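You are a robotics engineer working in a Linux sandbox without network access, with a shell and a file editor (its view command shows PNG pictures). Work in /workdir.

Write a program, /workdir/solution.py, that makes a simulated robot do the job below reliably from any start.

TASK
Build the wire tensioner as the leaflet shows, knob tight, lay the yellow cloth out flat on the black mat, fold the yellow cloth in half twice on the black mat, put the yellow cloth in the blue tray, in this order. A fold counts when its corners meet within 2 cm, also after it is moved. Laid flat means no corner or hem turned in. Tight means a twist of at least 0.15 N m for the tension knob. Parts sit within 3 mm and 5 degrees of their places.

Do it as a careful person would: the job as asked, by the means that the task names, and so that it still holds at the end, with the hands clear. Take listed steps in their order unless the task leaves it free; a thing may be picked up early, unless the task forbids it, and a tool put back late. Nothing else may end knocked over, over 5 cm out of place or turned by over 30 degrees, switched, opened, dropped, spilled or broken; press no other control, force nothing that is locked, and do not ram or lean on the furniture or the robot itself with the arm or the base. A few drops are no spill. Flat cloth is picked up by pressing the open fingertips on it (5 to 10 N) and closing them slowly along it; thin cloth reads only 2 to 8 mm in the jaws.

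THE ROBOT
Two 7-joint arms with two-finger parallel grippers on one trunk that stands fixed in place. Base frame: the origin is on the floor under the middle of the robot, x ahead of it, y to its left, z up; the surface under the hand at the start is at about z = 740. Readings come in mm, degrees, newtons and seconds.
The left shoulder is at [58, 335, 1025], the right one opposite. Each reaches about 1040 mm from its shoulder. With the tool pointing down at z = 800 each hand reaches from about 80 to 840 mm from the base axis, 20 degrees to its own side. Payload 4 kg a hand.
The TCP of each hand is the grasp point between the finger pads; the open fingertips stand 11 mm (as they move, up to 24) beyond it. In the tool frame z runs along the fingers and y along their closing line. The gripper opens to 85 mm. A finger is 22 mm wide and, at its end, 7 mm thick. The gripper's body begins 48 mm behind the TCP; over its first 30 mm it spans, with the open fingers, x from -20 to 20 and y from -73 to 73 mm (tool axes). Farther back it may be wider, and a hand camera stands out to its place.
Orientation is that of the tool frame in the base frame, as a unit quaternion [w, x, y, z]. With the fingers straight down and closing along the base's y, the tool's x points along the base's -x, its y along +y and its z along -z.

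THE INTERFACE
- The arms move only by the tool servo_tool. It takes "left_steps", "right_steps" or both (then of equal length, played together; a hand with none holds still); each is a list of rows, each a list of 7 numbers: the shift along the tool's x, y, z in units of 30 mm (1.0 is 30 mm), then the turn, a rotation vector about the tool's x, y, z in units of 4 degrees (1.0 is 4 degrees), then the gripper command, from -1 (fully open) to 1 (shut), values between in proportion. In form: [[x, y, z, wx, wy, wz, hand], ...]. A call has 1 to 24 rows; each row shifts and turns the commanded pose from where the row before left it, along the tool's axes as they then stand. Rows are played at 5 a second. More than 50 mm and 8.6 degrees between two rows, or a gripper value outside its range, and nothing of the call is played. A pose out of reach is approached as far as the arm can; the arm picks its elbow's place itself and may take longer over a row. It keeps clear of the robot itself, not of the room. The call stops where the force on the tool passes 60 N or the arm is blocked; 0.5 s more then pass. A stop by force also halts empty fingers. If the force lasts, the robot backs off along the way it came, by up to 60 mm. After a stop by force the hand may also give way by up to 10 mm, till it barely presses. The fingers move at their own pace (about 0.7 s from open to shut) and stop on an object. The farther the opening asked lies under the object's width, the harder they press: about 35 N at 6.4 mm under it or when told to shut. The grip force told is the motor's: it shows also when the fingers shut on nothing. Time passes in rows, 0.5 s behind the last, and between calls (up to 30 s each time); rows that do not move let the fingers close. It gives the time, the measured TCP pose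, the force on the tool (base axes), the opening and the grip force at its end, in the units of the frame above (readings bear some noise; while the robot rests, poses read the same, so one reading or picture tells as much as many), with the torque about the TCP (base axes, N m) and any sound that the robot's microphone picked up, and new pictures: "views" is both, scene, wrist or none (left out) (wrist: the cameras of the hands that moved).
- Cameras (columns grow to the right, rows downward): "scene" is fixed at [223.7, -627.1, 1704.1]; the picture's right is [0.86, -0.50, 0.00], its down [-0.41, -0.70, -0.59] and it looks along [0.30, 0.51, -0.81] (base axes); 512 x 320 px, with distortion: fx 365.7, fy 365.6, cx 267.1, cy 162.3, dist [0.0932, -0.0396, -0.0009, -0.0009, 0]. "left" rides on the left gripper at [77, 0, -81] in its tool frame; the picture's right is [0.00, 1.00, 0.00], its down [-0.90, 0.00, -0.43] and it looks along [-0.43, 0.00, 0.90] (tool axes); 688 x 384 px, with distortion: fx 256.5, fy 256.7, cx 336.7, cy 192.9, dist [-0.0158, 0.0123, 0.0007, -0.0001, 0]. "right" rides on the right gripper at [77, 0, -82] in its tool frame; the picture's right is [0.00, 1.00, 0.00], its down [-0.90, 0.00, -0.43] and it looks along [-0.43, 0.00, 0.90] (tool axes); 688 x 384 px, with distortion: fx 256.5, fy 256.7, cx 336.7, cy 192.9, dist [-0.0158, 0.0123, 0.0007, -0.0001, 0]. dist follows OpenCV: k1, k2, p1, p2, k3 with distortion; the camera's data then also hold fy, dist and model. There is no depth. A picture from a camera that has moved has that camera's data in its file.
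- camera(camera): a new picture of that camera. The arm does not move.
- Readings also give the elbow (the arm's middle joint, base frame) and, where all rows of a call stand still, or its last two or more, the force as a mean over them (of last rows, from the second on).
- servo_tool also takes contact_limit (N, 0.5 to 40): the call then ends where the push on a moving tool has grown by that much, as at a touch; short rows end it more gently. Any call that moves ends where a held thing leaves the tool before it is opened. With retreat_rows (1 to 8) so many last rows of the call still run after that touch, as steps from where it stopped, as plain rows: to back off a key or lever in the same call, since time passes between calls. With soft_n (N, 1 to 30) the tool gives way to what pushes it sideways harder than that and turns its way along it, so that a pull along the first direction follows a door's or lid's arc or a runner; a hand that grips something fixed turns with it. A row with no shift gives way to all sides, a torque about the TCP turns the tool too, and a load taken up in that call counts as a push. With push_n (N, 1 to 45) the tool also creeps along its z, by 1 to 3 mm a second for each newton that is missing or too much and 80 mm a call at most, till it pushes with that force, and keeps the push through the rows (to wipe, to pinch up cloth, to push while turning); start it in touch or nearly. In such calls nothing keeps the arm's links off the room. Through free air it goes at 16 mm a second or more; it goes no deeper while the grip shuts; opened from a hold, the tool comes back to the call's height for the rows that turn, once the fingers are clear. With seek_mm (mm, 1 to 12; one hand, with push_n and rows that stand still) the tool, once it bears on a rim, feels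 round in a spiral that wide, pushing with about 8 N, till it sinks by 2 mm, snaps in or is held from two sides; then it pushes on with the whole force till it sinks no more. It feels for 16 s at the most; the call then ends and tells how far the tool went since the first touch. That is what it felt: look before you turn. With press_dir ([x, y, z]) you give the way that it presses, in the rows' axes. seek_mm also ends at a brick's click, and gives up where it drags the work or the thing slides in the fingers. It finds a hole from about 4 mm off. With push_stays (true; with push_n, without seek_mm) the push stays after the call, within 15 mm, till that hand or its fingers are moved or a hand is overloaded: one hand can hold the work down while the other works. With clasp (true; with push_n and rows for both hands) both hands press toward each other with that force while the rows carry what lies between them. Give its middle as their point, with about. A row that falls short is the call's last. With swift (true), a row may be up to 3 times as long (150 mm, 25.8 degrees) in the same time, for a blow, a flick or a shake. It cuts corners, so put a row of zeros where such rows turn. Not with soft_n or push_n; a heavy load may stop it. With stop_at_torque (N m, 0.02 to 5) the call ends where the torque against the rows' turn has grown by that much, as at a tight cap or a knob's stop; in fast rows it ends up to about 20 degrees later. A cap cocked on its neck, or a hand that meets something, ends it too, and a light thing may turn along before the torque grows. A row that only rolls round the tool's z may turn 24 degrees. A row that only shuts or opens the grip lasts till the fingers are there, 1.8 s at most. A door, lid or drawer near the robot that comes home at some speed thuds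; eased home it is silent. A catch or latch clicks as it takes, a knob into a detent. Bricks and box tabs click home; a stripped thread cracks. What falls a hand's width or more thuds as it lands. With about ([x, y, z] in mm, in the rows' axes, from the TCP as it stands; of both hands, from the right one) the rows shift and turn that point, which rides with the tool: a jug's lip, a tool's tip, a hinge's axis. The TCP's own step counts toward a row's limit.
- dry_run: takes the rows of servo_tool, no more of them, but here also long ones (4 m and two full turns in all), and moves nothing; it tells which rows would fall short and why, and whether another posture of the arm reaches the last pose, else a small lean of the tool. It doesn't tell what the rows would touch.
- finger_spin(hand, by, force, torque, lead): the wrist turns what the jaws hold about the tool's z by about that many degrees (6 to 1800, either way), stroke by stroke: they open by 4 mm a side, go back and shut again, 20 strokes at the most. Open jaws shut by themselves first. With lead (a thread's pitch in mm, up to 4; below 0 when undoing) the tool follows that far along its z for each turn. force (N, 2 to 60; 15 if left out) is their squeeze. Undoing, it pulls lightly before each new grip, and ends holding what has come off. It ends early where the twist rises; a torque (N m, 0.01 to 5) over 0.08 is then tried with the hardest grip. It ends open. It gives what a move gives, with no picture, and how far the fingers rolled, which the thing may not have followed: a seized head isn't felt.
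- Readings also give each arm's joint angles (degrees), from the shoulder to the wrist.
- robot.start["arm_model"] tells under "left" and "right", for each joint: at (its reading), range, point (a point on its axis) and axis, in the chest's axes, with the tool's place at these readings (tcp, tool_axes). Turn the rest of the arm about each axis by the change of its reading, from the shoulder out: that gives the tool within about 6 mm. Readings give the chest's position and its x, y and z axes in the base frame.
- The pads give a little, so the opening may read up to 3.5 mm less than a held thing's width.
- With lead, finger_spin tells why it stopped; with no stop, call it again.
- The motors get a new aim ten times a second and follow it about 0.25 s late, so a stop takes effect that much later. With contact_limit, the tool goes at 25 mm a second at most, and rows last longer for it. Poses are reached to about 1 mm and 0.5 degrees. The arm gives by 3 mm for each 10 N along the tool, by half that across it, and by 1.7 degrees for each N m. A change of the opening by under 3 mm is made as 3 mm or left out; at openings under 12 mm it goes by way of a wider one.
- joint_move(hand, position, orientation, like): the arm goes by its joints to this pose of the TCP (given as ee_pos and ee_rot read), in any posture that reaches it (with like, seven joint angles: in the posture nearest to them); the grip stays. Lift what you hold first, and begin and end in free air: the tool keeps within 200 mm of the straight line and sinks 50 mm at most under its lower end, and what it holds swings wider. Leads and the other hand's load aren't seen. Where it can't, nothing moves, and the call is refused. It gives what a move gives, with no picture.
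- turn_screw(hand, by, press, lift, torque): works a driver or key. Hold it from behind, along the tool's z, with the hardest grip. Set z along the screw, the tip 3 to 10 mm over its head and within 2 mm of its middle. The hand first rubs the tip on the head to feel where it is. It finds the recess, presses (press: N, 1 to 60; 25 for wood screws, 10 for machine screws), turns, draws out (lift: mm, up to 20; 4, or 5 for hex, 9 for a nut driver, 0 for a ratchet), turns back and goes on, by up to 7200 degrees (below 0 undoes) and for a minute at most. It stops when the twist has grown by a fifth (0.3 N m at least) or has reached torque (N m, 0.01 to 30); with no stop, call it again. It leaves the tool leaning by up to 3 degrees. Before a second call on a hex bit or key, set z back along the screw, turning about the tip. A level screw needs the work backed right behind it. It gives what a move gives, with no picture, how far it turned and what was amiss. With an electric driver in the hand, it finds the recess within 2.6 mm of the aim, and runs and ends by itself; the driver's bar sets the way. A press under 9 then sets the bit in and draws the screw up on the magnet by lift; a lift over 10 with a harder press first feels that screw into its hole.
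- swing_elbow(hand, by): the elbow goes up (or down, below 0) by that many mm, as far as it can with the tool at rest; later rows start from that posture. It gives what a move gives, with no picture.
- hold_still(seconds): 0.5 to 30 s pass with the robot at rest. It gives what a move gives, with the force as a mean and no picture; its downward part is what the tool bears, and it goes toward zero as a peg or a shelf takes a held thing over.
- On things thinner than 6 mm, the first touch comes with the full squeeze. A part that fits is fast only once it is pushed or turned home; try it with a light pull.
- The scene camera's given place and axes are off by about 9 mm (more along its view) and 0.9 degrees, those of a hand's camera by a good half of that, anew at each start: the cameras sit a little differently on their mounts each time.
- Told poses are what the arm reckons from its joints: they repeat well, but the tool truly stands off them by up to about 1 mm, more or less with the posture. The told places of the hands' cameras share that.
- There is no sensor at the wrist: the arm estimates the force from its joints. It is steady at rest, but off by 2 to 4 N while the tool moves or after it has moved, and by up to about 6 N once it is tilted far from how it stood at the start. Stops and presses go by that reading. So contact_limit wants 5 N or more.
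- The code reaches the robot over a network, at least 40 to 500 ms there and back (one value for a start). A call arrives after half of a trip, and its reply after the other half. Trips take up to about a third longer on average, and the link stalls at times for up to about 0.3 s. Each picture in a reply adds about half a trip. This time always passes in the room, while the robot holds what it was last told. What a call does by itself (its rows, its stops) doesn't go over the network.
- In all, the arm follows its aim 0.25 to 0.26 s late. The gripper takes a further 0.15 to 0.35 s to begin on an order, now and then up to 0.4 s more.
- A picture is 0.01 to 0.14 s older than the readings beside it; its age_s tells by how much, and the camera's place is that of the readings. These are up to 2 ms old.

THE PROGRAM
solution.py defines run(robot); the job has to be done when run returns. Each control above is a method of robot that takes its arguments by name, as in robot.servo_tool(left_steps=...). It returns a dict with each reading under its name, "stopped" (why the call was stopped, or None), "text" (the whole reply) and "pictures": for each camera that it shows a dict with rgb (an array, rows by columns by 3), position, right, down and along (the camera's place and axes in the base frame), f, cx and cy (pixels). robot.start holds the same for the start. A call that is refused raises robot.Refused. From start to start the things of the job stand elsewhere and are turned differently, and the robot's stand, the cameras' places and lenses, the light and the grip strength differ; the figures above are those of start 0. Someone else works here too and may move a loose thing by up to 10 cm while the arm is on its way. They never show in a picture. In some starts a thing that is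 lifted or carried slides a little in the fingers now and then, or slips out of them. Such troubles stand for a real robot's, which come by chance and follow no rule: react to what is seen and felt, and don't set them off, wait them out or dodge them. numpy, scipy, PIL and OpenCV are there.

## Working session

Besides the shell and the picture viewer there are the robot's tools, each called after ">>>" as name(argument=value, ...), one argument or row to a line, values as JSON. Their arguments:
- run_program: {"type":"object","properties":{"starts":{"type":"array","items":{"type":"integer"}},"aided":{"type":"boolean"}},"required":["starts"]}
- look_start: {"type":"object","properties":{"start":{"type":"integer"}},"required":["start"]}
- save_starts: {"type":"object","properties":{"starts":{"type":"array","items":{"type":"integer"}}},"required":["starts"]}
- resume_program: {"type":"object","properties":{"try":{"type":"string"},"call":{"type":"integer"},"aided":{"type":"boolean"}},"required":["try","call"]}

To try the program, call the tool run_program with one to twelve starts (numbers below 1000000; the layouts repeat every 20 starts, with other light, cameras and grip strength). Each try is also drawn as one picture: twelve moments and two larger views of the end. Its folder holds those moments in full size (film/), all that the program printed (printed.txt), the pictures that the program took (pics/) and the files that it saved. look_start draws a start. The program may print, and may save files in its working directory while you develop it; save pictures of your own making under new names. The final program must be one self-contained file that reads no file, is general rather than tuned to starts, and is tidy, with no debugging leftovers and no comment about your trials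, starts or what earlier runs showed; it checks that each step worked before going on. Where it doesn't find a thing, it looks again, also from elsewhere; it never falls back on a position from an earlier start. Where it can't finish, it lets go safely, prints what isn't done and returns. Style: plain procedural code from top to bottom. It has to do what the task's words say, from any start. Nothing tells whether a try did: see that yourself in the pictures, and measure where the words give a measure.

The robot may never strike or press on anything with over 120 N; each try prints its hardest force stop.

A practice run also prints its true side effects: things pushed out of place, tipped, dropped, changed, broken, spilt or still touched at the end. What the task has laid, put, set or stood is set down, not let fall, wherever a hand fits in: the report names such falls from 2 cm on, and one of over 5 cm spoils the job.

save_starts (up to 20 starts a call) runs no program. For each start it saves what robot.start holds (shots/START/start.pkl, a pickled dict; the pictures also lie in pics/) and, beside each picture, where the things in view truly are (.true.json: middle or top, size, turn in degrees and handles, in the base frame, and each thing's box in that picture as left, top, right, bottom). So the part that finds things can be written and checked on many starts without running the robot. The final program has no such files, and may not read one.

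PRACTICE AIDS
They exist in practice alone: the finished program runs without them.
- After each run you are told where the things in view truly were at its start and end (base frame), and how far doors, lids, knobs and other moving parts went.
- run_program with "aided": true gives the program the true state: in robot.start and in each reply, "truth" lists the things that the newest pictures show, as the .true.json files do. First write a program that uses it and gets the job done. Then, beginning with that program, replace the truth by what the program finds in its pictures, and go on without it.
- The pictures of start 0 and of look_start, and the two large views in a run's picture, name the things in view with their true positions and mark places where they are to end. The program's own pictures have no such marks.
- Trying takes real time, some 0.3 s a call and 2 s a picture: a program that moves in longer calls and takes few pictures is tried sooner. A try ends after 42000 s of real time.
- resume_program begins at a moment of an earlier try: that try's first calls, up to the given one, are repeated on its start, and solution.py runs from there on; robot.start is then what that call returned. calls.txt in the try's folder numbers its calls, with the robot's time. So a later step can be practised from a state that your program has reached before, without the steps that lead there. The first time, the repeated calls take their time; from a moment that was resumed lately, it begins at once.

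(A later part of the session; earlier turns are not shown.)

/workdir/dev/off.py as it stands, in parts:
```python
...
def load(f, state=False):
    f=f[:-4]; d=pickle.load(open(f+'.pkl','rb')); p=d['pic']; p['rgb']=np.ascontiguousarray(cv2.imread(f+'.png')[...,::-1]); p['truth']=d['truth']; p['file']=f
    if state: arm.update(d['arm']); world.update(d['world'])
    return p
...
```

```bash
cd /workdir/dev; cat p6*.py
```

```text
# ---------------------------------------------------------------- handling the cloth

PINCH_GAP, PINCH_INSET, PINCH_FORCE = 48.0, 12, 9.0
ROUNDS = 60


def pinch_from(place, direction, share=1.0, gap=PINCH_GAP):
    """A pinch with one fingertip at this place and the other a gap away; share is how much of the way the first one sweeps."""
    return {"at": place + gap / 2 * unit(direction), "line": bearing(direction), "gap": gap, "share": share}


def pinch_along_hem(stretch, inward):
    """A pinch that gathers the corner at the start of a stretch of outline along its hem."""
    along = unit(stretch[PINCH_INSET + 48] - stretch[PINCH_INSET])
    return pinch_from(stretch[PINCH_INSET] + 9 * unit(inward - along * (inward @ along)), along)


def pinch_across_tip(outline, index, gap=PINCH_GAP):
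    """A pinch that takes a point of the outline from both sides."""
    before, after = outline.take([index - 35, index + 35], 0, mode="wrap")
    across = unit(after - before)
    inward = heading(bearing(across) + 90)
    middle = (before + after) / 2
    middle = middle + max(20 - (middle - outline[index]) @ inward, 0) * inward
    return pinch_from(middle - gap / 2 * across, across, 0.5, gap)


def room_at(xy, yaw, gap):
    """The least distance from a hand that works on the mat here to the things that stand round it."""
    low, tall = foot_obstacles()
    return room_for_hand(xy, yaw, gap, low + [(world["rims"], 8)], tall + [(world["leaflet"], -35)])


def fit_hand(hand, pinch, turn, goal):
    """The pinch with a yaw at which this hand can make it and then bring it, turned by so much, to the goal; or None."""
    options = []
    for yaw in np.arange(-540, 540, 180) + (pinch["line"] + 90) % 180:
        strain = max(abs(yaw - middle_yaw(hand, pinch["at"])), abs(yaw + turn - middle_yaw(hand, goal)))
        room = room_at(pinch["at"], yaw, pinch["gap"])
        if strain < 163 and room > 4 and reaches(hand, tip_pose(hand, pinch["at"], 0, yaw, level=True)):
            room = min(room, *(room_at(goal + (x, 0), yaw + turn, pinch["gap"]) for x in (-40, 0, 40)))
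            options.append((strain + 4 * max(25 - room, 0), yaw))
    return dict(pinch, yaw=min(options)[1]) if options else None


def sweep_jaws(pinches, opening, force):
    """Shut or open the jaws slowly with the fingertips pressed on the cloth, each finger going its share of the way."""
    steps = {}
    for hand, pinch in pinches.items():
        shares = np.concatenate([np.zeros(3), np.linspace(0, 1, 12), [1]])
        gaps = (pinch["gap"] + 6) * shares if opening else pinch["gap"] * (1 - shares)
        drift = (pinch["share"] - 0.5) * np.sign(heading(pinch["line"]) @ heading(pinch["yaw"] + 90))
        steps[hand + "_steps"] = [[0.0, float(drift * (before - gap) / 30), 0.0, 0.0, 0.0, 0.0, grip_for(gap)]
                                  for before, gap in zip(gaps, gaps[1:])]
        arm[hand]["grip"] = grip_for(gaps[-1])
    if note(bot.servo_tool(**steps, push_n=force))["stopped"]:
        set_jaws({hand: pinch["gap"] * opening for hand, pinch in pinches.items()}, 5)


def fingertips(hand):
    """The place over which the hand's shut fingertips stand."""
    return (arm[hand]["pose"][:3] + tip_reach(0) * axes_of(arm[hand]["pose"])[:, 2])[:2]


def gripping(hands):
    return all(0.6 < arm[hand]["gap"] < 30 for hand in hands)


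def hover(pinches, height):
    for hand, pinch in pinches.items():
        arm[hand]["grip"] = grip_for(pinch["gap"])
    poses = {hand: tip_pose(hand, pinch["at"], height, pinch["yaw"], level=True) for hand, pinch in pinches.items()}
    return cross_over(poses, over_stud(), step=48)


def pinch_up(pinches, above=28):
    """Press the open fingertips on the cloth and shut them along it. Returns whether every hand has hold of it."""
    if not hover(pinches, above):
        log("hover missed", [(arm[h]["pose"], pinches[h]) for h in pinches])
        return False
    follow({hand: [tip_pose(hand, pinch["at"], 1, pinch["yaw"], level=True)] for hand, pinch in pinches.items()}, 5, contact_limit=8)
    sweep_jaws(pinches, False, PINCH_FORCE)
    log("pinched", [(h, arm[h]["gap"], arm[h]["pose"].round()) for h in pinches])
    return gripping(pinches)


def finger_pose(xy, height, gap, yaw, lean, toward):
    """The pose with the inner edge of the fingertip that lies toward this side this high over a place."""
    pose = pose_at(xy, world["mat_z"] + height, yaw, lean)
    axes = axes_of(pose)
    pose[:3] -= tip_reach(gap) * axes[:, 2] + gap / 2 * axes[:, 1] * np.sign(axes[:2, 1] @ toward)
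    return pose


def work_jaws(hand, pose_for, gaps, **options):
    """Take the jaws from the first of these openings through the others, the hand moving as the poses that go with them do."""
    arm[hand]["grip"] = grip_for(gaps[-1])
    rows = [row_between(pose_for(before), pose_for(gap), grip_for(gap)) for before, gap in zip(gaps, gaps[1:])]
    if note(bot.servo_tool(**{hand + "_steps": rows}, **options))["stopped"]:
        set_jaws({hand: gaps[-1]})


def take_folded_edge(hand, spot, inward, yaw, first, layers):
    """Set one fingertip on a spot of the cloth and sweep the folded edge up against it with the other. Returns whether it is held.

    The hand leans just so much that the one finger bears the load while the other skims the mat."""
    def pose_for(gap, height=0.0):
        return finger_pose(spot, height, gap, yaw, lean_toward(inward, min(np.degrees(0.9 * layers / (gap + 7)), 10)), inward)

    arm[hand]["grip"] = grip_for(first)
    if not travel(hand, pose_for(first, 40), over_stud(), step=48):
        return False
    lower(hand, pose_for(first, 2), 5, 8)
    work_jaws(hand, pose_for, [first] * 3 + list(np.linspace(first, 0, 15)) + [0], push_n=8)
    log("edge", arm[hand]["gap"]); shoot(hand, "edge")
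    return gripping([hand])


def carry(stations, step, holders=None):
    """Take the held cloth through these stations, each a pose for every hand.

    Returns whether the hands, or the holders among them, have come to the last one and still hold it."""
    hands = list(stations[0])
    for attempt in range(5):
        follow({hand: [poses[hand] for poses in stations] for hand in hands}, step)
        misses = [max(miss(hand, poses[hand]) for hand in hands) for poses in stations]
        if misses[-1] < 10 or not gripping(holders or hands):
            break
        log("short", [(stations[-1][h].round(), arm[h]["pose"].round(), arm[h]["joints"].round()) for h in hands], DBG["reply"]["text"].split("time_s")[0][:200])
        stations = stations[min(np.argmin(misses) + attempt % 2, len(stations) - 1):]
    return gripping(holders or hands) and misses[-1] < 25


def let_go():
    """Set down on the mat whatever the hands still hold, and open them."""
    holders = [hand for hand in HANDS if gripping([hand])]
    if len(holders) == 1 and arm[holders[0]]["pose"][2] > world["mat_z"] + 50:
        hand = holders[0]
        other = HANDS[hand == "left"]
        park(other)
        drape(hand, arm[hand]["pose"][3], arm[hand]["pose"][2] - world["mat_z"])
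    elif holders:
        follow({hand: [tip_pose(hand, arm[hand]["pose"], 8, arm[hand]["pose"][3])] for hand in holders}, 20, contact_limit=8)
    set_jaws({hand: 60 for hand in HANDS})


# ---------------------------------------------------------------- laying the cloth out flat

def drape_line(hand):
    """Where this hand ends when it drapes the cloth across the mat, and the direction in which it goes."""
    middle = world["mat"]["middle"]
    return np.array([min(middle[0] + 150, 700), middle[1] + 10 + 130 * SIDE[hand]]), heading(38 * SIDE[hand])


def drape(hand, yaw, length):
    """Let the cloth hang from one hand and trail it out over the mat, so that its lowest corner ends up showing."""
    end, way = drape_line(hand)
    run = min(length + 110, 500)
    here = arm[hand]["pose"]
    lifted = [tip_pose(hand, here, 150, here[3]), tip_pose(hand, (here[:2] + end - run * way) / 2, length, (here[3] + yaw) / 2)]
    lifted = [pose for pose in lifted if pose[2] > here[2]]
    stations = [(run, length), (run - 45, length - 25), (45, 45), (0, 6)]
    carry([{hand: pose} for pose in lifted + [tip_pose(hand, end - back * way, height, yaw) for back, height in stations]], 35)
    world["last held"] = [end]
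    set_jaws({hand: 50})


def heap_in(picture, centre, half):
    """The outline of the heap of cloth in this picture, or None."""
    outline = cloth_in([picture], centre, half, 20)
    return outline if outline is not None and area_of(outline) > 6000 else None


def note_rims(picture):
    """Add the pale or blue things that stand beside the mat to those that the fingers keep off."""
    rgb, valid, origin = top_view(picture, world["mat"]["middle"] + (120, 220), 320, world["table"] + 35, 3.0)
    points = origin + 3.0 * np.argwhere(valid & (rgb[..., 2] > 0.75 * rgb[..., 0] + 10))
    on_table = on_level(picture, project(picture, with_z(points, world["table"] + 35)), world["table"])
    world["rims"] = np.vstack([world["rims"], points[within_rectangle(on_table, world["mat"]) < -8]])


def find_heap():
    """Look over the table for the cloth. Returns the hand on its side, and its outline."""
    for hand, y in (("left", 340), ("left", 120), ("left", 540), ("right", -150), ("right", -400)):
        xy = np.array([min(world["mat"]["middle"][0], 540), world["mat"]["middle"][1] + y])
        arm[hand]["grip"] = -1.0
        park(HANDS[hand == "left"])
        travel(hand, viewing_pose(xy, world["table"] + 440, 90 * SIDE[hand], 10), over_stud(), step=48, within=15)
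        picture = shoot(hand)
        note_rims(picture)
        heap = heap_in(picture, xy + (80, 0), 400)
        if heap is not None:
            return hand, heap
    raise Trouble("the yellow cloth was not found")


def corner_pinch(hand, heap, inset):
    """Look from straight above at the heap's near corner on the mat's side. Returns a pinch on it, or None."""
    which = 0 if hand == "left" else 3
    for _ in range(4):
        corner = corners_of(heap)[which]
        yaw = wrist_yaws(hand, corner, bearing(heap.mean(0) - corner) + 90 * SIDE[hand], 360.0) or [180 * SIDE[hand]]
        travel(hand, viewing_pose(corner, world["table"] + 270, yaw[0], 15), over_stud(), step=48, within=15)
        heap = heap_in(shoot(hand), corner, 300)
        if heap is None:
            return None
        corners = corners_of(heap)
        if distance(corners[which], corner) < 20:
            inward = unit(corners[which - 2] - corners[which])
            pinch = pinch_from(corners[which] + inset * inward, inward, gap=38)
            return dict(pinch, yaw=yaw[0] + wrap(pinch["line"] + 90 - yaw[0], 180))
    return None


def fetch_cloth():
    """Pinch the heap by a corner and tow it out over the mat, so that the hems beside that corner come to lie straight."""
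    for attempt in range(8):
        hand, heap = find_heap()
        pinch = corner_pinch(hand, heap, 20 + 7 * attempt)
        if pinch is None:
            continue
        if pinch_up({hand: pinch}, 60):
            start = pinch["at"]
            end = np.array([min(world["mat"]["middle"][0] + 20, 560), world["mat"]["middle"][1] - 150 * SIDE[hand]])
            turn = wrap(bearing(start - end) - pinch["line"])
            stations = ((0, 60), (0.12, 130), (0.55, 130), (0.9, 40), (1, 6))
            if carry([{hand: tip_pose(hand, start + share * (end - start), height, pinch["yaw"] + min(2 * share, 1) * turn)}
                      for share, height in stations], 25):
                set_jaws({hand: 50})
                return
        let_go()
    raise Trouble("the yellow cloth could not be picked up")


def cloth_middle(depth, width, way):
    """Where the middle of a cloth this deep and wide should lie: on the mat, with room ahead of the hem that is held."""
    mat = world["mat"]
    play = np.maximum((mat["sides"] - (depth, width)) / 2 - 16, 0)
    wanted = (min(mat["middle"][0] + way * (150 - depth / 2), 560), max(mat["middle"][1] + 15, 30))
    return np.clip(wanted, mat["middle"] - play, mat["middle"] + play)


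def plan_spread(pinches, inward, depth, ridges=False):
    """Share two pinches out between the hands, so that the cloth, which lies inward of them, can be laid along x; or None.

    With ridges, the pinches gather the cloth along the direction in which it is laid."""
    for first, second in sorted((pinches, pinches[::-1]), key=lambda pair: -pair[0]["at"][1]):
        turn = wrap(90 - bearing(first["at"] - second["at"]))
        way = -np.sign(heading(bearing(inward) + turn)[0])
        middle = cloth_middle(depth, LONG_SIDE + SHORT_SIDE - depth, way) if depth >= SHORT_SIDE else cloth_middle(360, 400, 0)
        fitted = {hand: fit_hand(hand, pinch, turn, middle + (way * (depth / 2 - 30), 150 * SIDE[hand]))
                  for hand, pinch in zip(HANDS, (first, second))}
        if abs(turn) < 115 and all(fitted.values()):
            return {"pinches": fitted, "turn": turn, "way": way, "middle": middle, "depth": depth, "ridges": ridges}
    return None


def pair_poses(middle, half, turn, height, yaws, level=False, lean=(0.0, 0.0)):
    """Poses for both hands, half this far to either side of a middle; unturned, the left one lies toward +y."""
    return {hand: tip_pose(hand, middle + half * heading(turn + 90 * SIDE[hand]), height, yaws[hand] + turn, level, lean) for hand in HANDS}


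def held_pair():
    """The middle between both hands' fingertips, half their distance, how far the pair is turned, and their yaws if it were not."""
    left, right = map(fingertips, HANDS)
    turn = wrap(bearing(left - right) - 90)
    return (left + right) / 2, distance(left, right) / 2, turn, {hand: arm[hand]["pose"][3] - turn for hand in HANDS}


def lift_pair(goal, goal_turn, height, taut):
    """Raise the cloth between both hands and bring it, hanging free, over the goal. Returns whether they still hold it.

    If it slips from one hand before it has left the mat, the other lays it back."""
    middle, half, turn, yaws = held_pair()
    via = (middle + world["mat"]["middle"]) / 2 if distance(middle, goal) > 150 else middle
    count, lying = int(abs(goal_turn - turn) // 25) + 1, pair_poses(middle, half, turn, 6, yaws)
    half += taut
    stations = [pair_poses((middle + via) / 2, half, turn, 0.45 * height, yaws), pair_poses(via, half, turn, height, yaws)]
    for share in np.arange(1, count + 1) / count:
        stations.append(pair_poses(via + share * (goal - via), half, turn + share * (goal_turn - turn), height, yaws))
    if carry(stations, 35):
        return True
    if arm["left"]["pose"][2] < world["mat_z"] + 0.85 * height:
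        follow({hand: [lying[hand]] for hand in HANDS}, 25)
    return False


def draw_taut(height, longest):
    """Draw the hands apart, at most this far, till the cloth pulls. Returns half the distance at which it is just taut."""
    middle, half, turn, yaws = held_pair()
    if 2 * half < longest:
        follow({hand: [pose] for hand, pose in pair_poses(middle, longest / 2, turn, height, yaws).items()}, 4, contact_limit=5)
    log("taut", round(half), round(held_pair()[1]), round(longest / 2), [(arm[h]["force"][1], arm[h]["gap"]) for h in HANDS])
    return max(held_pair()[1] - 8, half)


def spread(job):
    """Lift the cloth by two pinches, touch it down on a shallow slope and trail it out over the mat.

    Returns whether it was held by the ends of a diagonal."""
    pinches, depth, ridges, forward = job["pinches"], job["depth"], job["ridges"], np.array([job["way"], 0.0])
    limit = 175 if job["way"] > 0 else world["mat"]["middle"][0] + 222
    start = job["middle"] - min(job["way"] * (job["middle"][0] - limit), depth / 2 + 110) * forward
    hanging = depth - PINCH_GAP - 7 if ridges else min(depth + 31, LONG_SIDE - 9)
    taut = np.clip((LONG_SIDE + SHORT_SIDE - depth - 14 - distance(*(pinch["at"] for pinch in pinches.values()))) / 2, 0, 20)
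    if not (pinch_up(pinches) and lift_pair(start, 0, hanging + 16, taut if ridges else 0)):
        let_go()
        return False
    _, half, _, yaws = held_pair()
    if ridges:
        yaws = {hand: yaw + wrap(90 - yaw, 180) for hand, yaw in yaws.items()}
    else:
        beyond = sum(PINCH_INSET + PINCH_GAP if pinch["share"] == 1 else 22 for pinch in pinches.values())
        half = draw_taut(hanging + 16, np.hypot(LONG_SIDE, SHORT_SIDE) - beyond - 30)
        depth = 240 if 2 * half + beyond > 385 else LONG_SIDE if 2 * half + beyond < 318 else SHORT_SIDE
        hanging = depth - 9
        log("span", round(2 * half + beyond), job["depth"], depth)
    end = job["middle"] + (hanging - depth / 2) * forward
    while half > 80 and min(room_at(end - back * forward + (0, SIDE[hand] * half), yaws[hand], PINCH_GAP)
                            for hand in HANDS for back in (0, 50)) < 6:
        half -= 10

    def poses(stations):
        return [pair_poses(end - back * forward, half, 0, height, yaws, height < 50, lean_toward(forward, lean))
                for back, height, lean in stations]

    run = distance(start, end)
    trailing = poses([(run, hanging + 16, 0), (0.9 * hanging + 0.1 * run, hanging - 14, 0), (55, 45, 0), (0, 28, 0)])
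    landing = poses([(0, 24, 25), (4, 7, 25), (7, 5, 12), (7, 4, 0)] if ridges else [(-4, 3, 0)])
    if not (carry(trailing, 25) and carry(landing, 8)):
        let_go()
        return False
    sweep_jaws(pinches, True, 3)
    world["last held"] = [end + (depth - hanging) * forward + (0, SIDE[hand] * half) for hand in HANDS]
    return depth < SHORT_SIDE


def press_and_draw(spots, shifts):
    """Press each hand's shut fingers on a spot of the cloth and draw it along the mat."""
    pinches = {hand: fit_hand(hand, {"at": spots[hand], "line": bearing(shifts[hand]), "gap": 0}, 0, spots[hand] + shifts[hand])
               for hand in HANDS}
    if all(pinches.values()) and hover(pinches, 28):
        follow({hand: [tip_pose(hand, spots[hand], 1, pinches[hand]["yaw"], level=True)] for hand in HANDS}, 5, contact_limit=8)
        paths = {hand: [arm[hand]["pose"]] * 3 + [arm[hand]["pose"] + np.pad(shifts[hand], (0, 4))] for hand in HANDS}
        follow(paths, 4, push_n=6)
    else: log("hover missed in draw", pinches)


def pull_hem(outline, far):
    """Press the shut fingers on both corners of the far or the near hem and draw the slack out of the cloth."""
    corners = corners_of(outline)
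    ends = corners[[2, 1]] if far else corners[[3, 0]]
    across = unit(ends[0] - ends[1])
    outward = heading(bearing(across) + (-90 if far else 90))
    lacking = np.maximum(np.tile(full_sides(outline), 2) - sides_of(outline) - 4, 0)
    room = world["mat"]["sides"][0] / 2 - ((ends - world["mat"]["middle"]) @ outward).max()
    overhang = max(8 - within_rectangle(corners[[3, 0]] if far else corners[[2, 1]], world["mat"]).min(), 0)
    pull = np.clip(lacking[::2].max() + 25 + overhang, 8, max(room - 10, 8)) * outward
    widen = min(lacking[1 if far else 3] / 2 + 2, 15) * across
    spots = {hand: end - 11 * outward - 14 * SIDE[hand] * across for hand, end in zip(HANDS, ends)}
    press_and_draw(spots, {hand: pull + SIDE[hand] * widen for hand in HANDS})


def just_held(tip):
    return any(distance(tip["at"], place) < 75 for place in world["last held"])


def hem_spread(outline, tips):
    """The spread by the stretch of outline that looks most like a whole hem, or None."""
    jobs = []
    wide_open = area_of(outline) > 0.7 * LONG_SIDE * SHORT_SIDE
    for first in tips:
        for last in tips:
            stretch = stretch_of(outline, first, last)
            chord = distance(first["at"], last["at"])
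            if not (170 < chord < LONG_SIDE + 15 and len(stretch) < min(1.6 * chord, LONG_SIDE + 40)):
                continue
            inward = inward_of(stretch)
            length = min((LONG_SIDE, SHORT_SIDE), key=lambda side: abs(side - len(stretch) + 3))
            bulge = -((stretch - stretch[0]) @ inward).min()
            score = 1 / (1 + ((length - len(stretch)) / 50) ** 2 + (bulge / 25) ** 2)
            ridges = wide_open and chord > length - 45 and all(65 < tip["angle"] < 115 and tip["blunt"] < 10 for tip in (first, last))
            pinches = []
            for tip, way in ((first, 1), (last, -1)):
                score *= np.sqrt(tip["score"]) * (0.65 if just_held(tip) else 1.0)
                hem, side = (outline.take(tip["index"] + sense * np.arange(70), 0, mode="wrap") for sense in (way, -way))
                if ridges:
                    pinches.append(pinch_along_hem(side, hem[-1] - hem[0]))
                elif distance(hem[60], side[60]) < 62:
                    pinches.append(pinch_across_tip(outline, tip["index"]))
                else:
                    pinches.append(pinch_along_hem(hem, inward))
            job = plan_spread(pinches, inward, LONG_SIDE + SHORT_SIDE - length, ridges)
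            if job:
                jobs.append(dict(job, score=score * (1 - abs(job["turn"]) / 1000)))
    return max(jobs, key=lambda job: job["score"], default=None)


def diagonal_spread(outline):
    """The spread by the two ends of the cloth if it lies stretched out from corner to corner, or None."""
    apart = np.linalg.norm(outline[::3, None] - outline[None, ::3], axis=-1)
    ends = 3 * np.array(np.unravel_index(apart.argmax(), apart.shape))
    if apart.max() < 365:
        return None
    across = heading(bearing(outline[ends[0]] - outline[ends[1]]) + 90)
    pinches = [pinch_across_tip(outline, end) for end in ends]
    return plan_spread(pinches, across * -np.sign(across[0]), 240) or plan_spread(pinches, across * np.sign(across[0]), 240)


def drape_by_tip(outline, tips, skip):
    """Drape the cloth from one of its tips, the most corner-like but for so many. Returns whether a hand could get at one."""
    tips = [tip for tip in tips if not just_held(tip)] or tips
    tips = sorted(tips, key=lambda tip: -tip["score"])
    for tip in tips[skip % len(tips):] + tips if tips else []:
        for hand in HANDS:
            end, way = drape_line(hand)
            turn = wrap(bearing(-way) - bearing(tip["inward"]))
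            pinch = fit_hand(hand, pinch_across_tip(outline, tip["index"]), turn, end)
            if pinch:
                park(HANDS[hand == "left"])
                if pinch_up({hand: pinch}):
                    drape(hand, pinch["yaw"] + turn, 440)
                else:
                    let_go()
                return True
    return False


def is_ear(missing):
    return 6.5 < missing < 30


def shows_ear(outline):
    corners = corners_of(outline)
    return any(is_ear(corner_end(outline, corners[k], outward_at(corners, k))[1]) for k in range(4))


def ears_of(outline):
    """Look at each corner from just outside it. Returns those that are turned in: hand, place, outward direction, depth."""
    corners, ears = corners_of(outline), []
    for pair in ((2, 1), (3, 0)):
        for hand in HANDS:
            arm[hand]["grip"] = -1.0
        cross_over({hand: viewing_pose(corners[k] + 40 * outward_at(corners, k), world["table"] + 260, 90 * SIDE[hand], 20)
                    for hand, k in zip(HANDS, pair)}, over_stud(), step=48, within=15)
        for hand, k in zip(HANDS, pair):
            seen, outward = cloth_in([shoot(hand)], corners[k], 110), outward_at(corners, k)
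            end, missing = corner_end(outline if seen is None else seen, corners[k], outward)
            tear("corner", k, end, outward, missing)
            if is_ear(missing):
                ears.append((hand, end - max(12 - missing, 0) * outward, outward, max(missing, 12)))
    return ears


def nip_ear(hand, spot, yaw, height):
    """Shut the jaws just clear of the cloth, on a tip that stands up from it. Returns whether they hold a single layer."""
    arm[hand]["grip"] = grip_for(56)
    go(hand, tip_pose(hand, spot, 40, yaw, level=True))
    go(hand, tip_pose(hand, spot, height, yaw, level=True), step=8, within=0.8)
    set_jaws({hand: 0}, 12)
    hold(hand, 2)
    log("nip", arm[hand]["gap"])
    return 0.6 < arm[hand]["gap"] < 2.1


def bend_back(hand, hinge, outward, depth):
    """Straighten a corner's tip that stays turned in, by bending it as far the other way.

    A tip that lies underneath is first brought to the top by turning the whole corner over."""
    pinch = fit_hand(hand, {"at": hinge, "line": bearing(outward), "gap": 56}, 0, hinge - 135 * outward)
    park(HANDS[hand == "left"])
    if pinch is None or not hover({hand: pinch}, 40):
        log("no room for ear")
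        return
    yaw = pinch["yaw"]

    def along(*stations):
        return carry([{hand: tip_pose(hand, hinge - back * outward, height, yaw, lean=lean_toward(outward, lean))}
                      for back, height, lean in stations], 10)

    def let_fall(toward):
        work_jaws(hand, lambda gap: finger_pose(hinge, 0, gap, yaw, arm[hand]["pose"][4:], -toward), [0, 15, 30, 45, 45])
        go(hand, at_height(hand, arm[hand]["pose"][2] + 35), step=10)

    if nip_ear(hand, hinge, yaw, 3.5):
        along((10, 25, 0), (45, 42, 0), (85, 20, 0), (92, 6, 0))
        tsee("over", hand)
        along((80, 28, 0), (45, 42, -10), (16, 28, -25))
    else:
        set_jaws({hand: 56})
        if take_folded_edge(hand, hinge - (depth + 10) * outward, -outward, yaw, depth + 24, 1):
            along((depth + 25, 30, 0), (depth + 54, 36, 0), (depth + 98, 8, 0))
            let_fall(-outward)
            if nip_ear(hand, hinge - (2 * depth + 109) * outward, yaw, 5) or gripping([hand]):
                along((110, 35, 0), (55, 45, 0), (8, 20, 0), (0, 4, 0))
    let_fall(outward)


def lay_flat():
    """Work the cloth open on the mat till it lies flat. Returns its outline.

    Draped from a corner it shows the opposite one; spread by both it is a triangle; spread by a hem it opens."""
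    best_share, stalls, drapes, bends, triangle, pulls = 0.0, 0, 0, 0, False, []
    for _ in range(ROUNDS):
        outline = look_at_mat()
        tlog("VIEW")
        if outline is None or np.mean(within_rectangle(outline, world["mat"]) > -25) < 0.5:
            fetch_cloth()
            continue
        share = area_of(outline) / LONG_SIDE / SHORT_SIDE
        if share > 0.8: log("true", *flatness())
        ears = ears_of(outline) if share > 0.87 and bends < 3 and (lies_flat(outline) or shows_ear(outline)) else []
        for ear in ears:
            bend_back(*ear)
        if ears:
            bends, pulls = bends + 1, pulls or [False, True]
            continue
        if share > 0.8 and lies_flat(outline) and on_mat(outline):
            return outline
        if share > 0.8 and pulls and corners_show(outline, 9):
            log("pull", pulls)
            pull_hem(outline, pulls.pop())
            continue
        stalls = 0 if share > best_share + 0.02 else stalls + 1
        best_share = max(best_share, share)
        tips = tips_of(outline)
        hem = hem_spread(outline, tips)
        diagonal = None if triangle or share > 0.6 else diagonal_spread(outline)
        least = 0.03 if triangle or share > 0.6 else 0.6 if diagonal else 0.4
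        job = hem if hem and hem["score"] > least else diagonal
        log("choice", round(share, 2), stalls, hem and round(hem["score"], 2), bool(diagonal), job and (job is hem, round(job["turn"]), job["way"], job["depth"], job["ridges"]))
        if job and stalls < (8 if share > 0.8 else 3):
            triangle, bends, pulls = spread(job), 0, [job["way"] < 0, job["way"] > 0]
            continue
        if not drape_by_tip(outline, tips, drapes // 3):
            fetch_cloth()
        best_share, stalls, drapes, triangle, pulls = 0.0, 0, drapes + 1, False, []
    raise Trouble("the cloth does not lie flat")
```

```bash
cd /workdir/dev; cat c38.py c40.py go.sh lq.sh cl.py c35.py; python3 - <<'E'
import pickle
s=pickle.load(open('/workdir/shots/0/start.pkl','rb'))
for j in s['arm_model']['right']['joints'] if 'joints' in s['arm_model']['right'] else [s['arm_model']['right']]: print(j)
E
```

```text
def name_packet(outline, order=None):
    c = tcloth()[0]; DBG["order"] = order or [1, 0, 3, 2]; k = corners_of(outline); DBG["far"] = bearing(k[1] - k[0]); DBG["holder"] = "right"
def by_l1(first, second):
    c = tcloth()[0]; a = int(np.argmin(np.linalg.norm(c - first, axis=1)))
    b = {0: 1, 1: 0, 2: 3, 3: 2}[a]; near = lambda i: {0: 3, 3: 0, 1: 2, 2: 1}[i]
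    return [a, b, near(b), near(a)]
L1 = [(596, -71, 743), (606, -143, 743), (584, -117, 743), (607, -63, 743), (596, -159, 744), (597, -19, 743)]
def side_look(outline, tag):
    c = corners_of(outline); far = unit(c[1] - c[0]); out = heading(bearing(far) - 90); arm["right"]["grip"] = -1.0
    travel("right", viewing_pose(c[0] + 20 * far + 130 * out, world["table"] + 170, bearing(out), 60), over_stud(), step=48, within=15); shoot("right", tag)
def grip4(outline):
    c = corners_of(outline); log(take_corner("right", c[1], c[0], 4))
def tray_job(outline):
    log("PUT", put_in_tray(outline)); find_tray(); tlayers("TRAY", None)
def run(robot):
    global outline
    restore(robot); log("V", V)
    outline = cloth_in([shoot(h) for h in HANDS], world["mat"]["middle"], 330); c = tcloth()[0]
    first = min(L1, key=lambda q: np.linalg.norm(c - q, axis=1).min()); name_packet(outline, by_l1(first, None)); tlayers("start", None)
    exec(V, globals())
K = dict(push=25, rise=0, last=0, thick=0.9)
def take_folded_edge(hand, spot, inward, yaw, first, layers):
    def pose_for(gap, height=0.0):
        return finger_pose(spot, height, gap, yaw, lean_toward(inward, min(np.degrees(K["thick"] * layers / (gap + 7)), 10)), inward)
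    arm[hand]["grip"] = grip_for(first)
    travel(hand, pose_for(first, 40), over_stud(), step=48)
    lower(hand, pose_for(first, 2), 5, 8)
    work_jaws(hand, pose_for, [first] * 3 + list(np.linspace(first, K["last"], int((first - K["last"]) / 3.6) + 1)) + [K["last"]], push_n=K["push"])
    if K["last"]:
        shoot(hand, "edge0")
        work_jaws(hand, lambda gap: pose_for(gap, K["rise"] * min(2 * (1 - gap / K["last"]), 1)), list(np.linspace(K["last"], 0, 5)) + [0])
    log("edge", arm[hand]["gap"]); shoot(hand, "edge")
    return gripping([hand])
def slide_stub(*a): return True
#!/bin/bash
# go.sh cN.py 'python line'
cd /workdir/dev; echo "$2" > v.py; ./mk.sh cl.py state.py $1 v.py
#!/bin/bash
for r in "$@"; do for d in /workdir/runs/$r*; do echo "== $(basename $d)"; /workdir/dev/lg.sh $(basename $d) 260 | grep -v -E "tray \{|\] V " | sed 's/^\[[0-9]*|[0-9]*|/[/; s/tip \[\[[^]]*\], \[[^]]*\]\] //; s/open [0-9.]* //' | cut -c1-130; done; done
def variant(robot):
    return int(abs(robot.start["left_ee_pos"][0] * 10 + robot.start["right_ee_pos"][1] * 10))
def tlog(tag):
    c = tcloth()
    if c: log(tag, c[0].round().astype(int).tolist(), c[1], c[2], [round(arm[h]["gap"], 1) for h in HANDS])
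def apart():
    c = tcloth()[0]; d = lambda i, j: round(float(np.linalg.norm(c[i] - c[j])))
    return {"03": d(0, 3), "12": d(1, 2), "01": d(0, 1), "max": max(d(i, j) for i in range(4) for j in range(i))}
def tsee(tag, cam="right"):
    truth_of(bot.camera(camera=cam)); tlog(tag)
def flatness():
    c, share, top = tcloth(); s = np.linalg.norm(np.roll(c, -1, 0) - c, axis=1)
    return "open %.2f top %.0f short" % (share, top - 742), (np.array([300, 340, 300, 340]) - s).round().astype(int).tolist()
def both(tag):
    for hand in HANDS: shoot(hand, tag)
def tshear():
    c = tcloth()[0][:, :2]; q = c - c.mean(0); c = c[[int(np.argmax(q @ k)) for k in ((-1, -1), (1, -1), (1, 1), (-1, 1))]]
    return shear_of(np.roll(c, int(distance(c[0], c[1]) > distance(c[1], c[2])), 0))
def closeups(hand, corner, out, tag, views=((20, 150, 10, 0), (25, 140, 0, 180), (95, 210, 50, -25))):
    arm[hand]["grip"] = -1.0
    for n, (off, h, back, turn) in enumerate(views):
        yaw = wrist_yaws(hand, corner, out + turn, 360.0)
        if not yaw: continue
        pose = viewing_pose(corner + off * heading(out + turn * (abs(turn) < 90)), world["table"] + h, yaw[0], back)
        if not reaches(hand, pose) or room_for_hand(pose[:2], pose[3], 85, [], foot_obstacles()[1]) < 8: continue
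        travel(hand, pose, over_stud(), step=48, within=15); shoot(hand, tag + "_c%d" % n)
def peek(tag, outline):
    if outline is None: return log(tag, None)
    if tag == "FOLD1": name_layers(outline)
    DBG["holder"] = "left" if tag == "FOLD1" else "right"
    tlayers(tag, None); c = corners_of(outline)
    if tag == "FOLD1" and area_of(outline) < 0.62 * 340 * 300 and area_of(outline) > 0.42 * 340 * 300:
        park("left"); closeups("right", c[1], bearing(c[1] - c[0]) - 45, tag, ((20, 150, 10, 0),)); park("right")
        closeups("left", c[2], bearing(c[2] - c[3]) + 45, tag, ((20, 150, 10, 0),))
    if tag in ("FOLD2", "TRAY") and 0.2 < area_of(outline) / 340 / 300 < 0.34:
        hand = "right" if tag == "FOLD2" else "left"
        park(HANDS[hand == "left"]); closeups(hand, c[1], bearing(c[1] - c[3]), tag); park(hand)
def truly_met():
    return apart()["max"] <= 20
def tlayers(tag, cam):
    if cam: shoot(cam, tag)
    if not tcloth(): return
    c = tcloth()[0]
    if "order" not in DBG: return tlog(tag)
    c = c[DBG["order"]]; far = heading(DBG["far"]); R = np.array([[*far, 0], [far[1], -far[0], 0], [0, 0, 1]]); f = lambda v: (v @ R.T).round().astype(int).tolist()
    h = DBG.get("holder", "left"); tip = arm[h]["pose"][:3] + 24.3 * axes_of(arm[h]["pose"])[:, 2]
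    log(tag, c[0].round().astype(int).tolist(), f(c[1:] - c[0]), "tip", f(c[2:] - tip), "max", apart()["max"], "open", tcloth()[1], "top", tcloth()[2], "gap", [round(arm[h]["gap"], 1) for h in HANDS])
def name_layers(outline):
    c = tcloth()[0]; o = np.argsort(c[:, 1]); a, b = sorted(o[:2], key=lambda i: c[i, 2])
    near = lambda i: min(o[2:], key=lambda j: (abs(i - j) == 2))
    DBG["order"] = [a, b, near(b), near(a)]; k = corners_of(outline); DBG["far"] = bearing(k[1] - k[0]); DBG["holder"] = "left"
def tear(tag, k, end, outward, missing):
    if not tcloth(): return log(tag, k, round(missing, 1))
    t = tcloth()[0]; j = int(np.argmin([distance(end, q) for q in t]))
    if j % 2 or missing > 5: log(tag, k, "own", j, "missing %.1f in %.0f z %.0f" % (missing, (end - t[j, :2]) @ outward, t[j, 2] - 743))
ROUNDS, ATTEMPTS = 22, 2
{'at': [3.99, 19.14, -34.12, 77.44, 10.6, 86.62, 142.75], 'range': [[-175.0, 175.0], [-126.0, 126.0], [-175.0, 175.0], [2.0, 145.0], [-175.0, 175.0], [-117.0, 117.0], [-175.0, 175.0]], 'point': [[60.0, -330.0, -128.4], [60.4, -335.4, 0.0], [129.6, -336.9, 198.8], [194.7, -327.1, 398.7], [356.5, -196.1, 387.5], [440.6, -131.9, 381.2], [440.4, -131.8, 213.7]], 'axis': [[0.0, 0.0, 1.0], [-0.0696, 0.9976, 0.0], [-0.327, -0.0228, -0.9447], [-0.5863, 0.789, 0.1839], [-0.7945, -0.6043, 0.0595], [-0.6054, 0.796, 0.0002], [0.0005, 0.0001, 1.0]], 'slides': [False, False, False, False, False, False, False], 'tcp': [440.3, -131.9, 71.7], 'tool_axes': [[-1.0, -0.0001, 0.0005], [-0.0001, 1.0, -0.0001], [-0.0005, -0.0001, -1.0]]}
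```

```bash
cd /workdir/dev; sed -n 1,388p p1_core.py | grep -n -A1 "^def " | grep -v "^--" | cut -c1-190; sed -n '/^def follow/,/^def miss/p' p1_core.py | head -60
```

```text
31:def unit(v):
32-    v = np.asarray(v, float)
36:def heading(angle):
37-    return np.array([np.cos(np.radians(angle)), np.sin(np.radians(angle))])
40:def bearing(v):
41-    return float(np.degrees(np.arctan2(v[1], v[0])))
44:def wrap(angle, period=360.0):
45-    return (angle + period / 2) % period - period / 2
48:def distance(a, b):
49-    return float(np.linalg.norm(np.asarray(a, float)[:2] - np.asarray(b, float)[:2]))
52:def pose_at(xy, z, yaw, lean=(0.0, 0.0)):
53-    return np.array([xy[0], xy[1], z, yaw, lean[0], lean[1]], float)
56:def lean_toward(direction, angle):
57-    """The lean that swings the fingertips toward a level direction."""
62:def axes_of(pose):
63-    lean = Rotation.from_rotvec([pose[4], pose[5], 0.0], degrees=True)
67:def pose_from(position, axes, near_yaw):
68-    lean = lean_toward(axes[:, 2], np.degrees(np.arccos(np.clip(-axes[2, 2], -1, 1))))
73:def tip_reach(gap):
74-    """How far the fingertips stand beyond the TCP at this opening."""
78:def grip_for(gap):
79-    return float(np.clip(1 - gap / 42.5, -1, 1))
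82:def middle_yaw(hand, xy):
83-    """The yaw in the middle of the wrist's range at this place."""
87:def wrist_yaws(hand, xy, yaw, period=180.0):
88-    """The yaws, a period apart, that the wrist reaches at this place; the nearest to its present one first."""
94:def reaches(hand, pose):
95-    return np.linalg.norm(pose[:3] - WRIST_BEHIND_TCP * axes_of(pose)[:, 2] - SHOULDER[hand]) < WRIST_REACH
98:def tip_pose(hand, xy, height, yaw, level=False, lean=(0.0, 0.0)):
99-    """The pose that holds the shut fingertips this high over the mat, pointing down or as little outward as the reach asks.
115:def note(reply):
116-    """Keep the readings of a reply."""
132:def row_between(a, b, grip):
133-    axes = axes_of(a)
138:def plan(paths, step):
139-    """Cut the hands' paths (equally many poses each) into equally many short steps."""
151:def follow(paths, step=40.0, **options):
152-    """Move the hands along their paths together. Returns why the motion stopped, or None."""
168:def miss(hand, pose):
169-    """How far the hand is from a pose, a degree counted as a millimetre."""
173:def move(paths, step=40.0, within=4.0):
174-    """Move the hands through free air and make sure that they arrive. Returns whether they did."""
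184:def go(hand, *path, **options):
185-    return move({hand: path}, **options)
188:def lower(hand, pose, step, limit):
189-    """Move toward a pose till the hand bears on something, going on after stops that were no touch. Returns whether it does."""
199:def at_height(hand, z):
200-    pose = arm[hand]["pose"].copy()
205:def travel(hand, pose, height, **options):
206-    """Rise to at least this height, cross over and come down to the pose."""
213:def cross_over(poses, height, **options):
214-    """The same for several hands at once."""
221:def set_jaws(gaps, rows=1, **options):
222-    """Bring the jaws to these openings, evenly over so many rows."""
231:def hold(hand, rows, **options):
232-    """Rows that stand still, for the options that press or feel."""
236:def roll(hand, angle, step, **options):
237-    """Turn the hand about its own axis, clockwise as seen from behind it. Returns why it stopped, or None."""
243:def rest(seconds=0.5):
244-    return note(bot.hold_still(seconds=seconds))
247:def park_pose(hand):
248-    return pose_at([380, 430 * SIDE[hand]], 1060, 90 * SIDE[hand])
251:def reset_posture(hand):
252-    """Bring the arm by its joints to its parking pose, elbow up and wrist well inside its range.
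272:def contorted(hand):
273-    """Whether the wrist or the elbow has swung over to its other side."""
278:def park(hand):
279-    if not travel(hand, park_pose(hand), 960, step=48, within=15) or contorted(hand):
284:def feel_surface(hand, xy):
285-    """The height of the bare surface here, by a touch with the shut fingers."""
296:def shoot(hand):
297-    """A picture from a hand's camera, with the pose and opening that the hand had."""
305:def note_cameras(reply):
306-    """Keep where each camera is meant to sit in its tool's frame."""
313:def camera_frame(picture, mount=None):
314-    """The camera's place and its axes (as columns), corrected for how it sits on its mount."""
320:def project(picture, points, mount=None):
321-    place, axes = camera_frame(picture, mount)
333:def rays(picture, pixels, mount=None):
334-    """The camera's place and the directions in which it sees these pixels."""
341:def on_level(picture, pixels, z, mount=None):
342-    place, directions = rays(picture, pixels, mount)
346:def with_z(points, z):
347-    points = np.asarray(points, float)
351:def sample(image, pixels):
352-    pixels = np.asarray(pixels, np.float32)
358:def clear_of_fingers(picture):
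359-    """1 where the hand's own fingers do not hide the picture."""
374:def top_view(picture, centre, half, z, scale=1.0):
375-    """The level z seen from straight above: rows run along x, columns along y, scale mm apart.
384:def viewing_pose(xy, height, yaw, back=0.0):
385-    """The pose that holds the camera this high straight over a place, the tool tipped back by so much."""
def follow(paths, step=40.0, **options):
    """Move the hands along their paths together. Returns why the motion stopped, or None."""
    tracks = plan(paths, step)
    count = len(next(iter(tracks.values()))) - 1
    for first in range(0, count, 24):
        last = min(first + 24, count)
        steps = {}
        for hand, track in tracks.items():
            steps[hand + "_steps"] = [row_between(track[k], track[k + 1], arm[hand]["grip"]) for k in range(first, last)]
        reply = note(bot.servo_tool(**steps, **options))
        if reply["stopped"]:
            return reply["stopped"]
        if last < count and any(miss(hand, track[last]) > 25 for hand, track in tracks.items()):
            return "fell short"
    return None


def miss(hand, pose):
```

```bash
cd /workdir/dev; mkdir -p old/ctx14; cp p*.py old/ctx14/; ./go.sh "c38.py c40.py" 'V = "K.update(last=17, rise=8, push=8); grip4(outline)"'
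```

```text
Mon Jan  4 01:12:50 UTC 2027
```

>>> resume_program(
  try="076_start72",
  call=464,
  aided=true,
)

```text
start 72: the program ran to its end; ended at 944 s after 27 calls; force stops 0; side effects: tn cloth is still touched; picture: runs/089_start72/film.png
truly, at the start (base frame, mm): tensioner foot middle [411.0, -223.0, 791.0], turned -16.0 degrees; pressure disc middle [368.0, -351.0, 744.0], turned -94.0 degrees; felt pad middle [426.0, -445.0, 745.0], turned -41.0 degrees; felt pad middle [451.0, -339.0, 745.0], turned -40.0 degrees; pressure disc middle [633.0, -401.0, 744.0], turned -124.0 degrees; buffer sleeve middle [563.0, -366.0, 751.0], turned 67.0 degrees; thrust collar middle [556.0, -221.0, 744.0], turned -55.0 degrees; tension knob middle [513.0, -309.0, 748.0], turned 173.0 degrees; yellow cloth middle [759.0, 366.0, 760.0], its own corners [[760.0, 447.0, 781.0], [656.0, 399.0, 745.0], [736.0, 269.0, 776.0], [841.0, 322.0, 745.0]], 25% lying open; black mat top [495.0, 50.0, 742.0], turned -90.0 degrees; tray top [417.0, 417.0, 744.0], turned -96.0 degrees; blue tray middle [417.0, 417.0, 752.0], turned -96.0 degrees
truly, at the end (base frame, mm): tensioner foot middle [411.0, -223.0, 791.0], turned -15.0 degrees; tension knob middle [411.0, -223.0, 837.0], turned 140.0 degrees; yellow cloth middle [516.0, -7.0, 772.0], its own corners [[609.0, -46.0, 767.0], [599.0, -43.0, 769.0], [602.0, -49.0, 786.0], [587.0, -35.0, 765.0]], 18% lying open; black mat top [495.0, 50.0, 742.0], turned -90.0 degrees; tensioner leaflet middle [862.0, -350.0, 873.0], turned -89.0 degrees
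```

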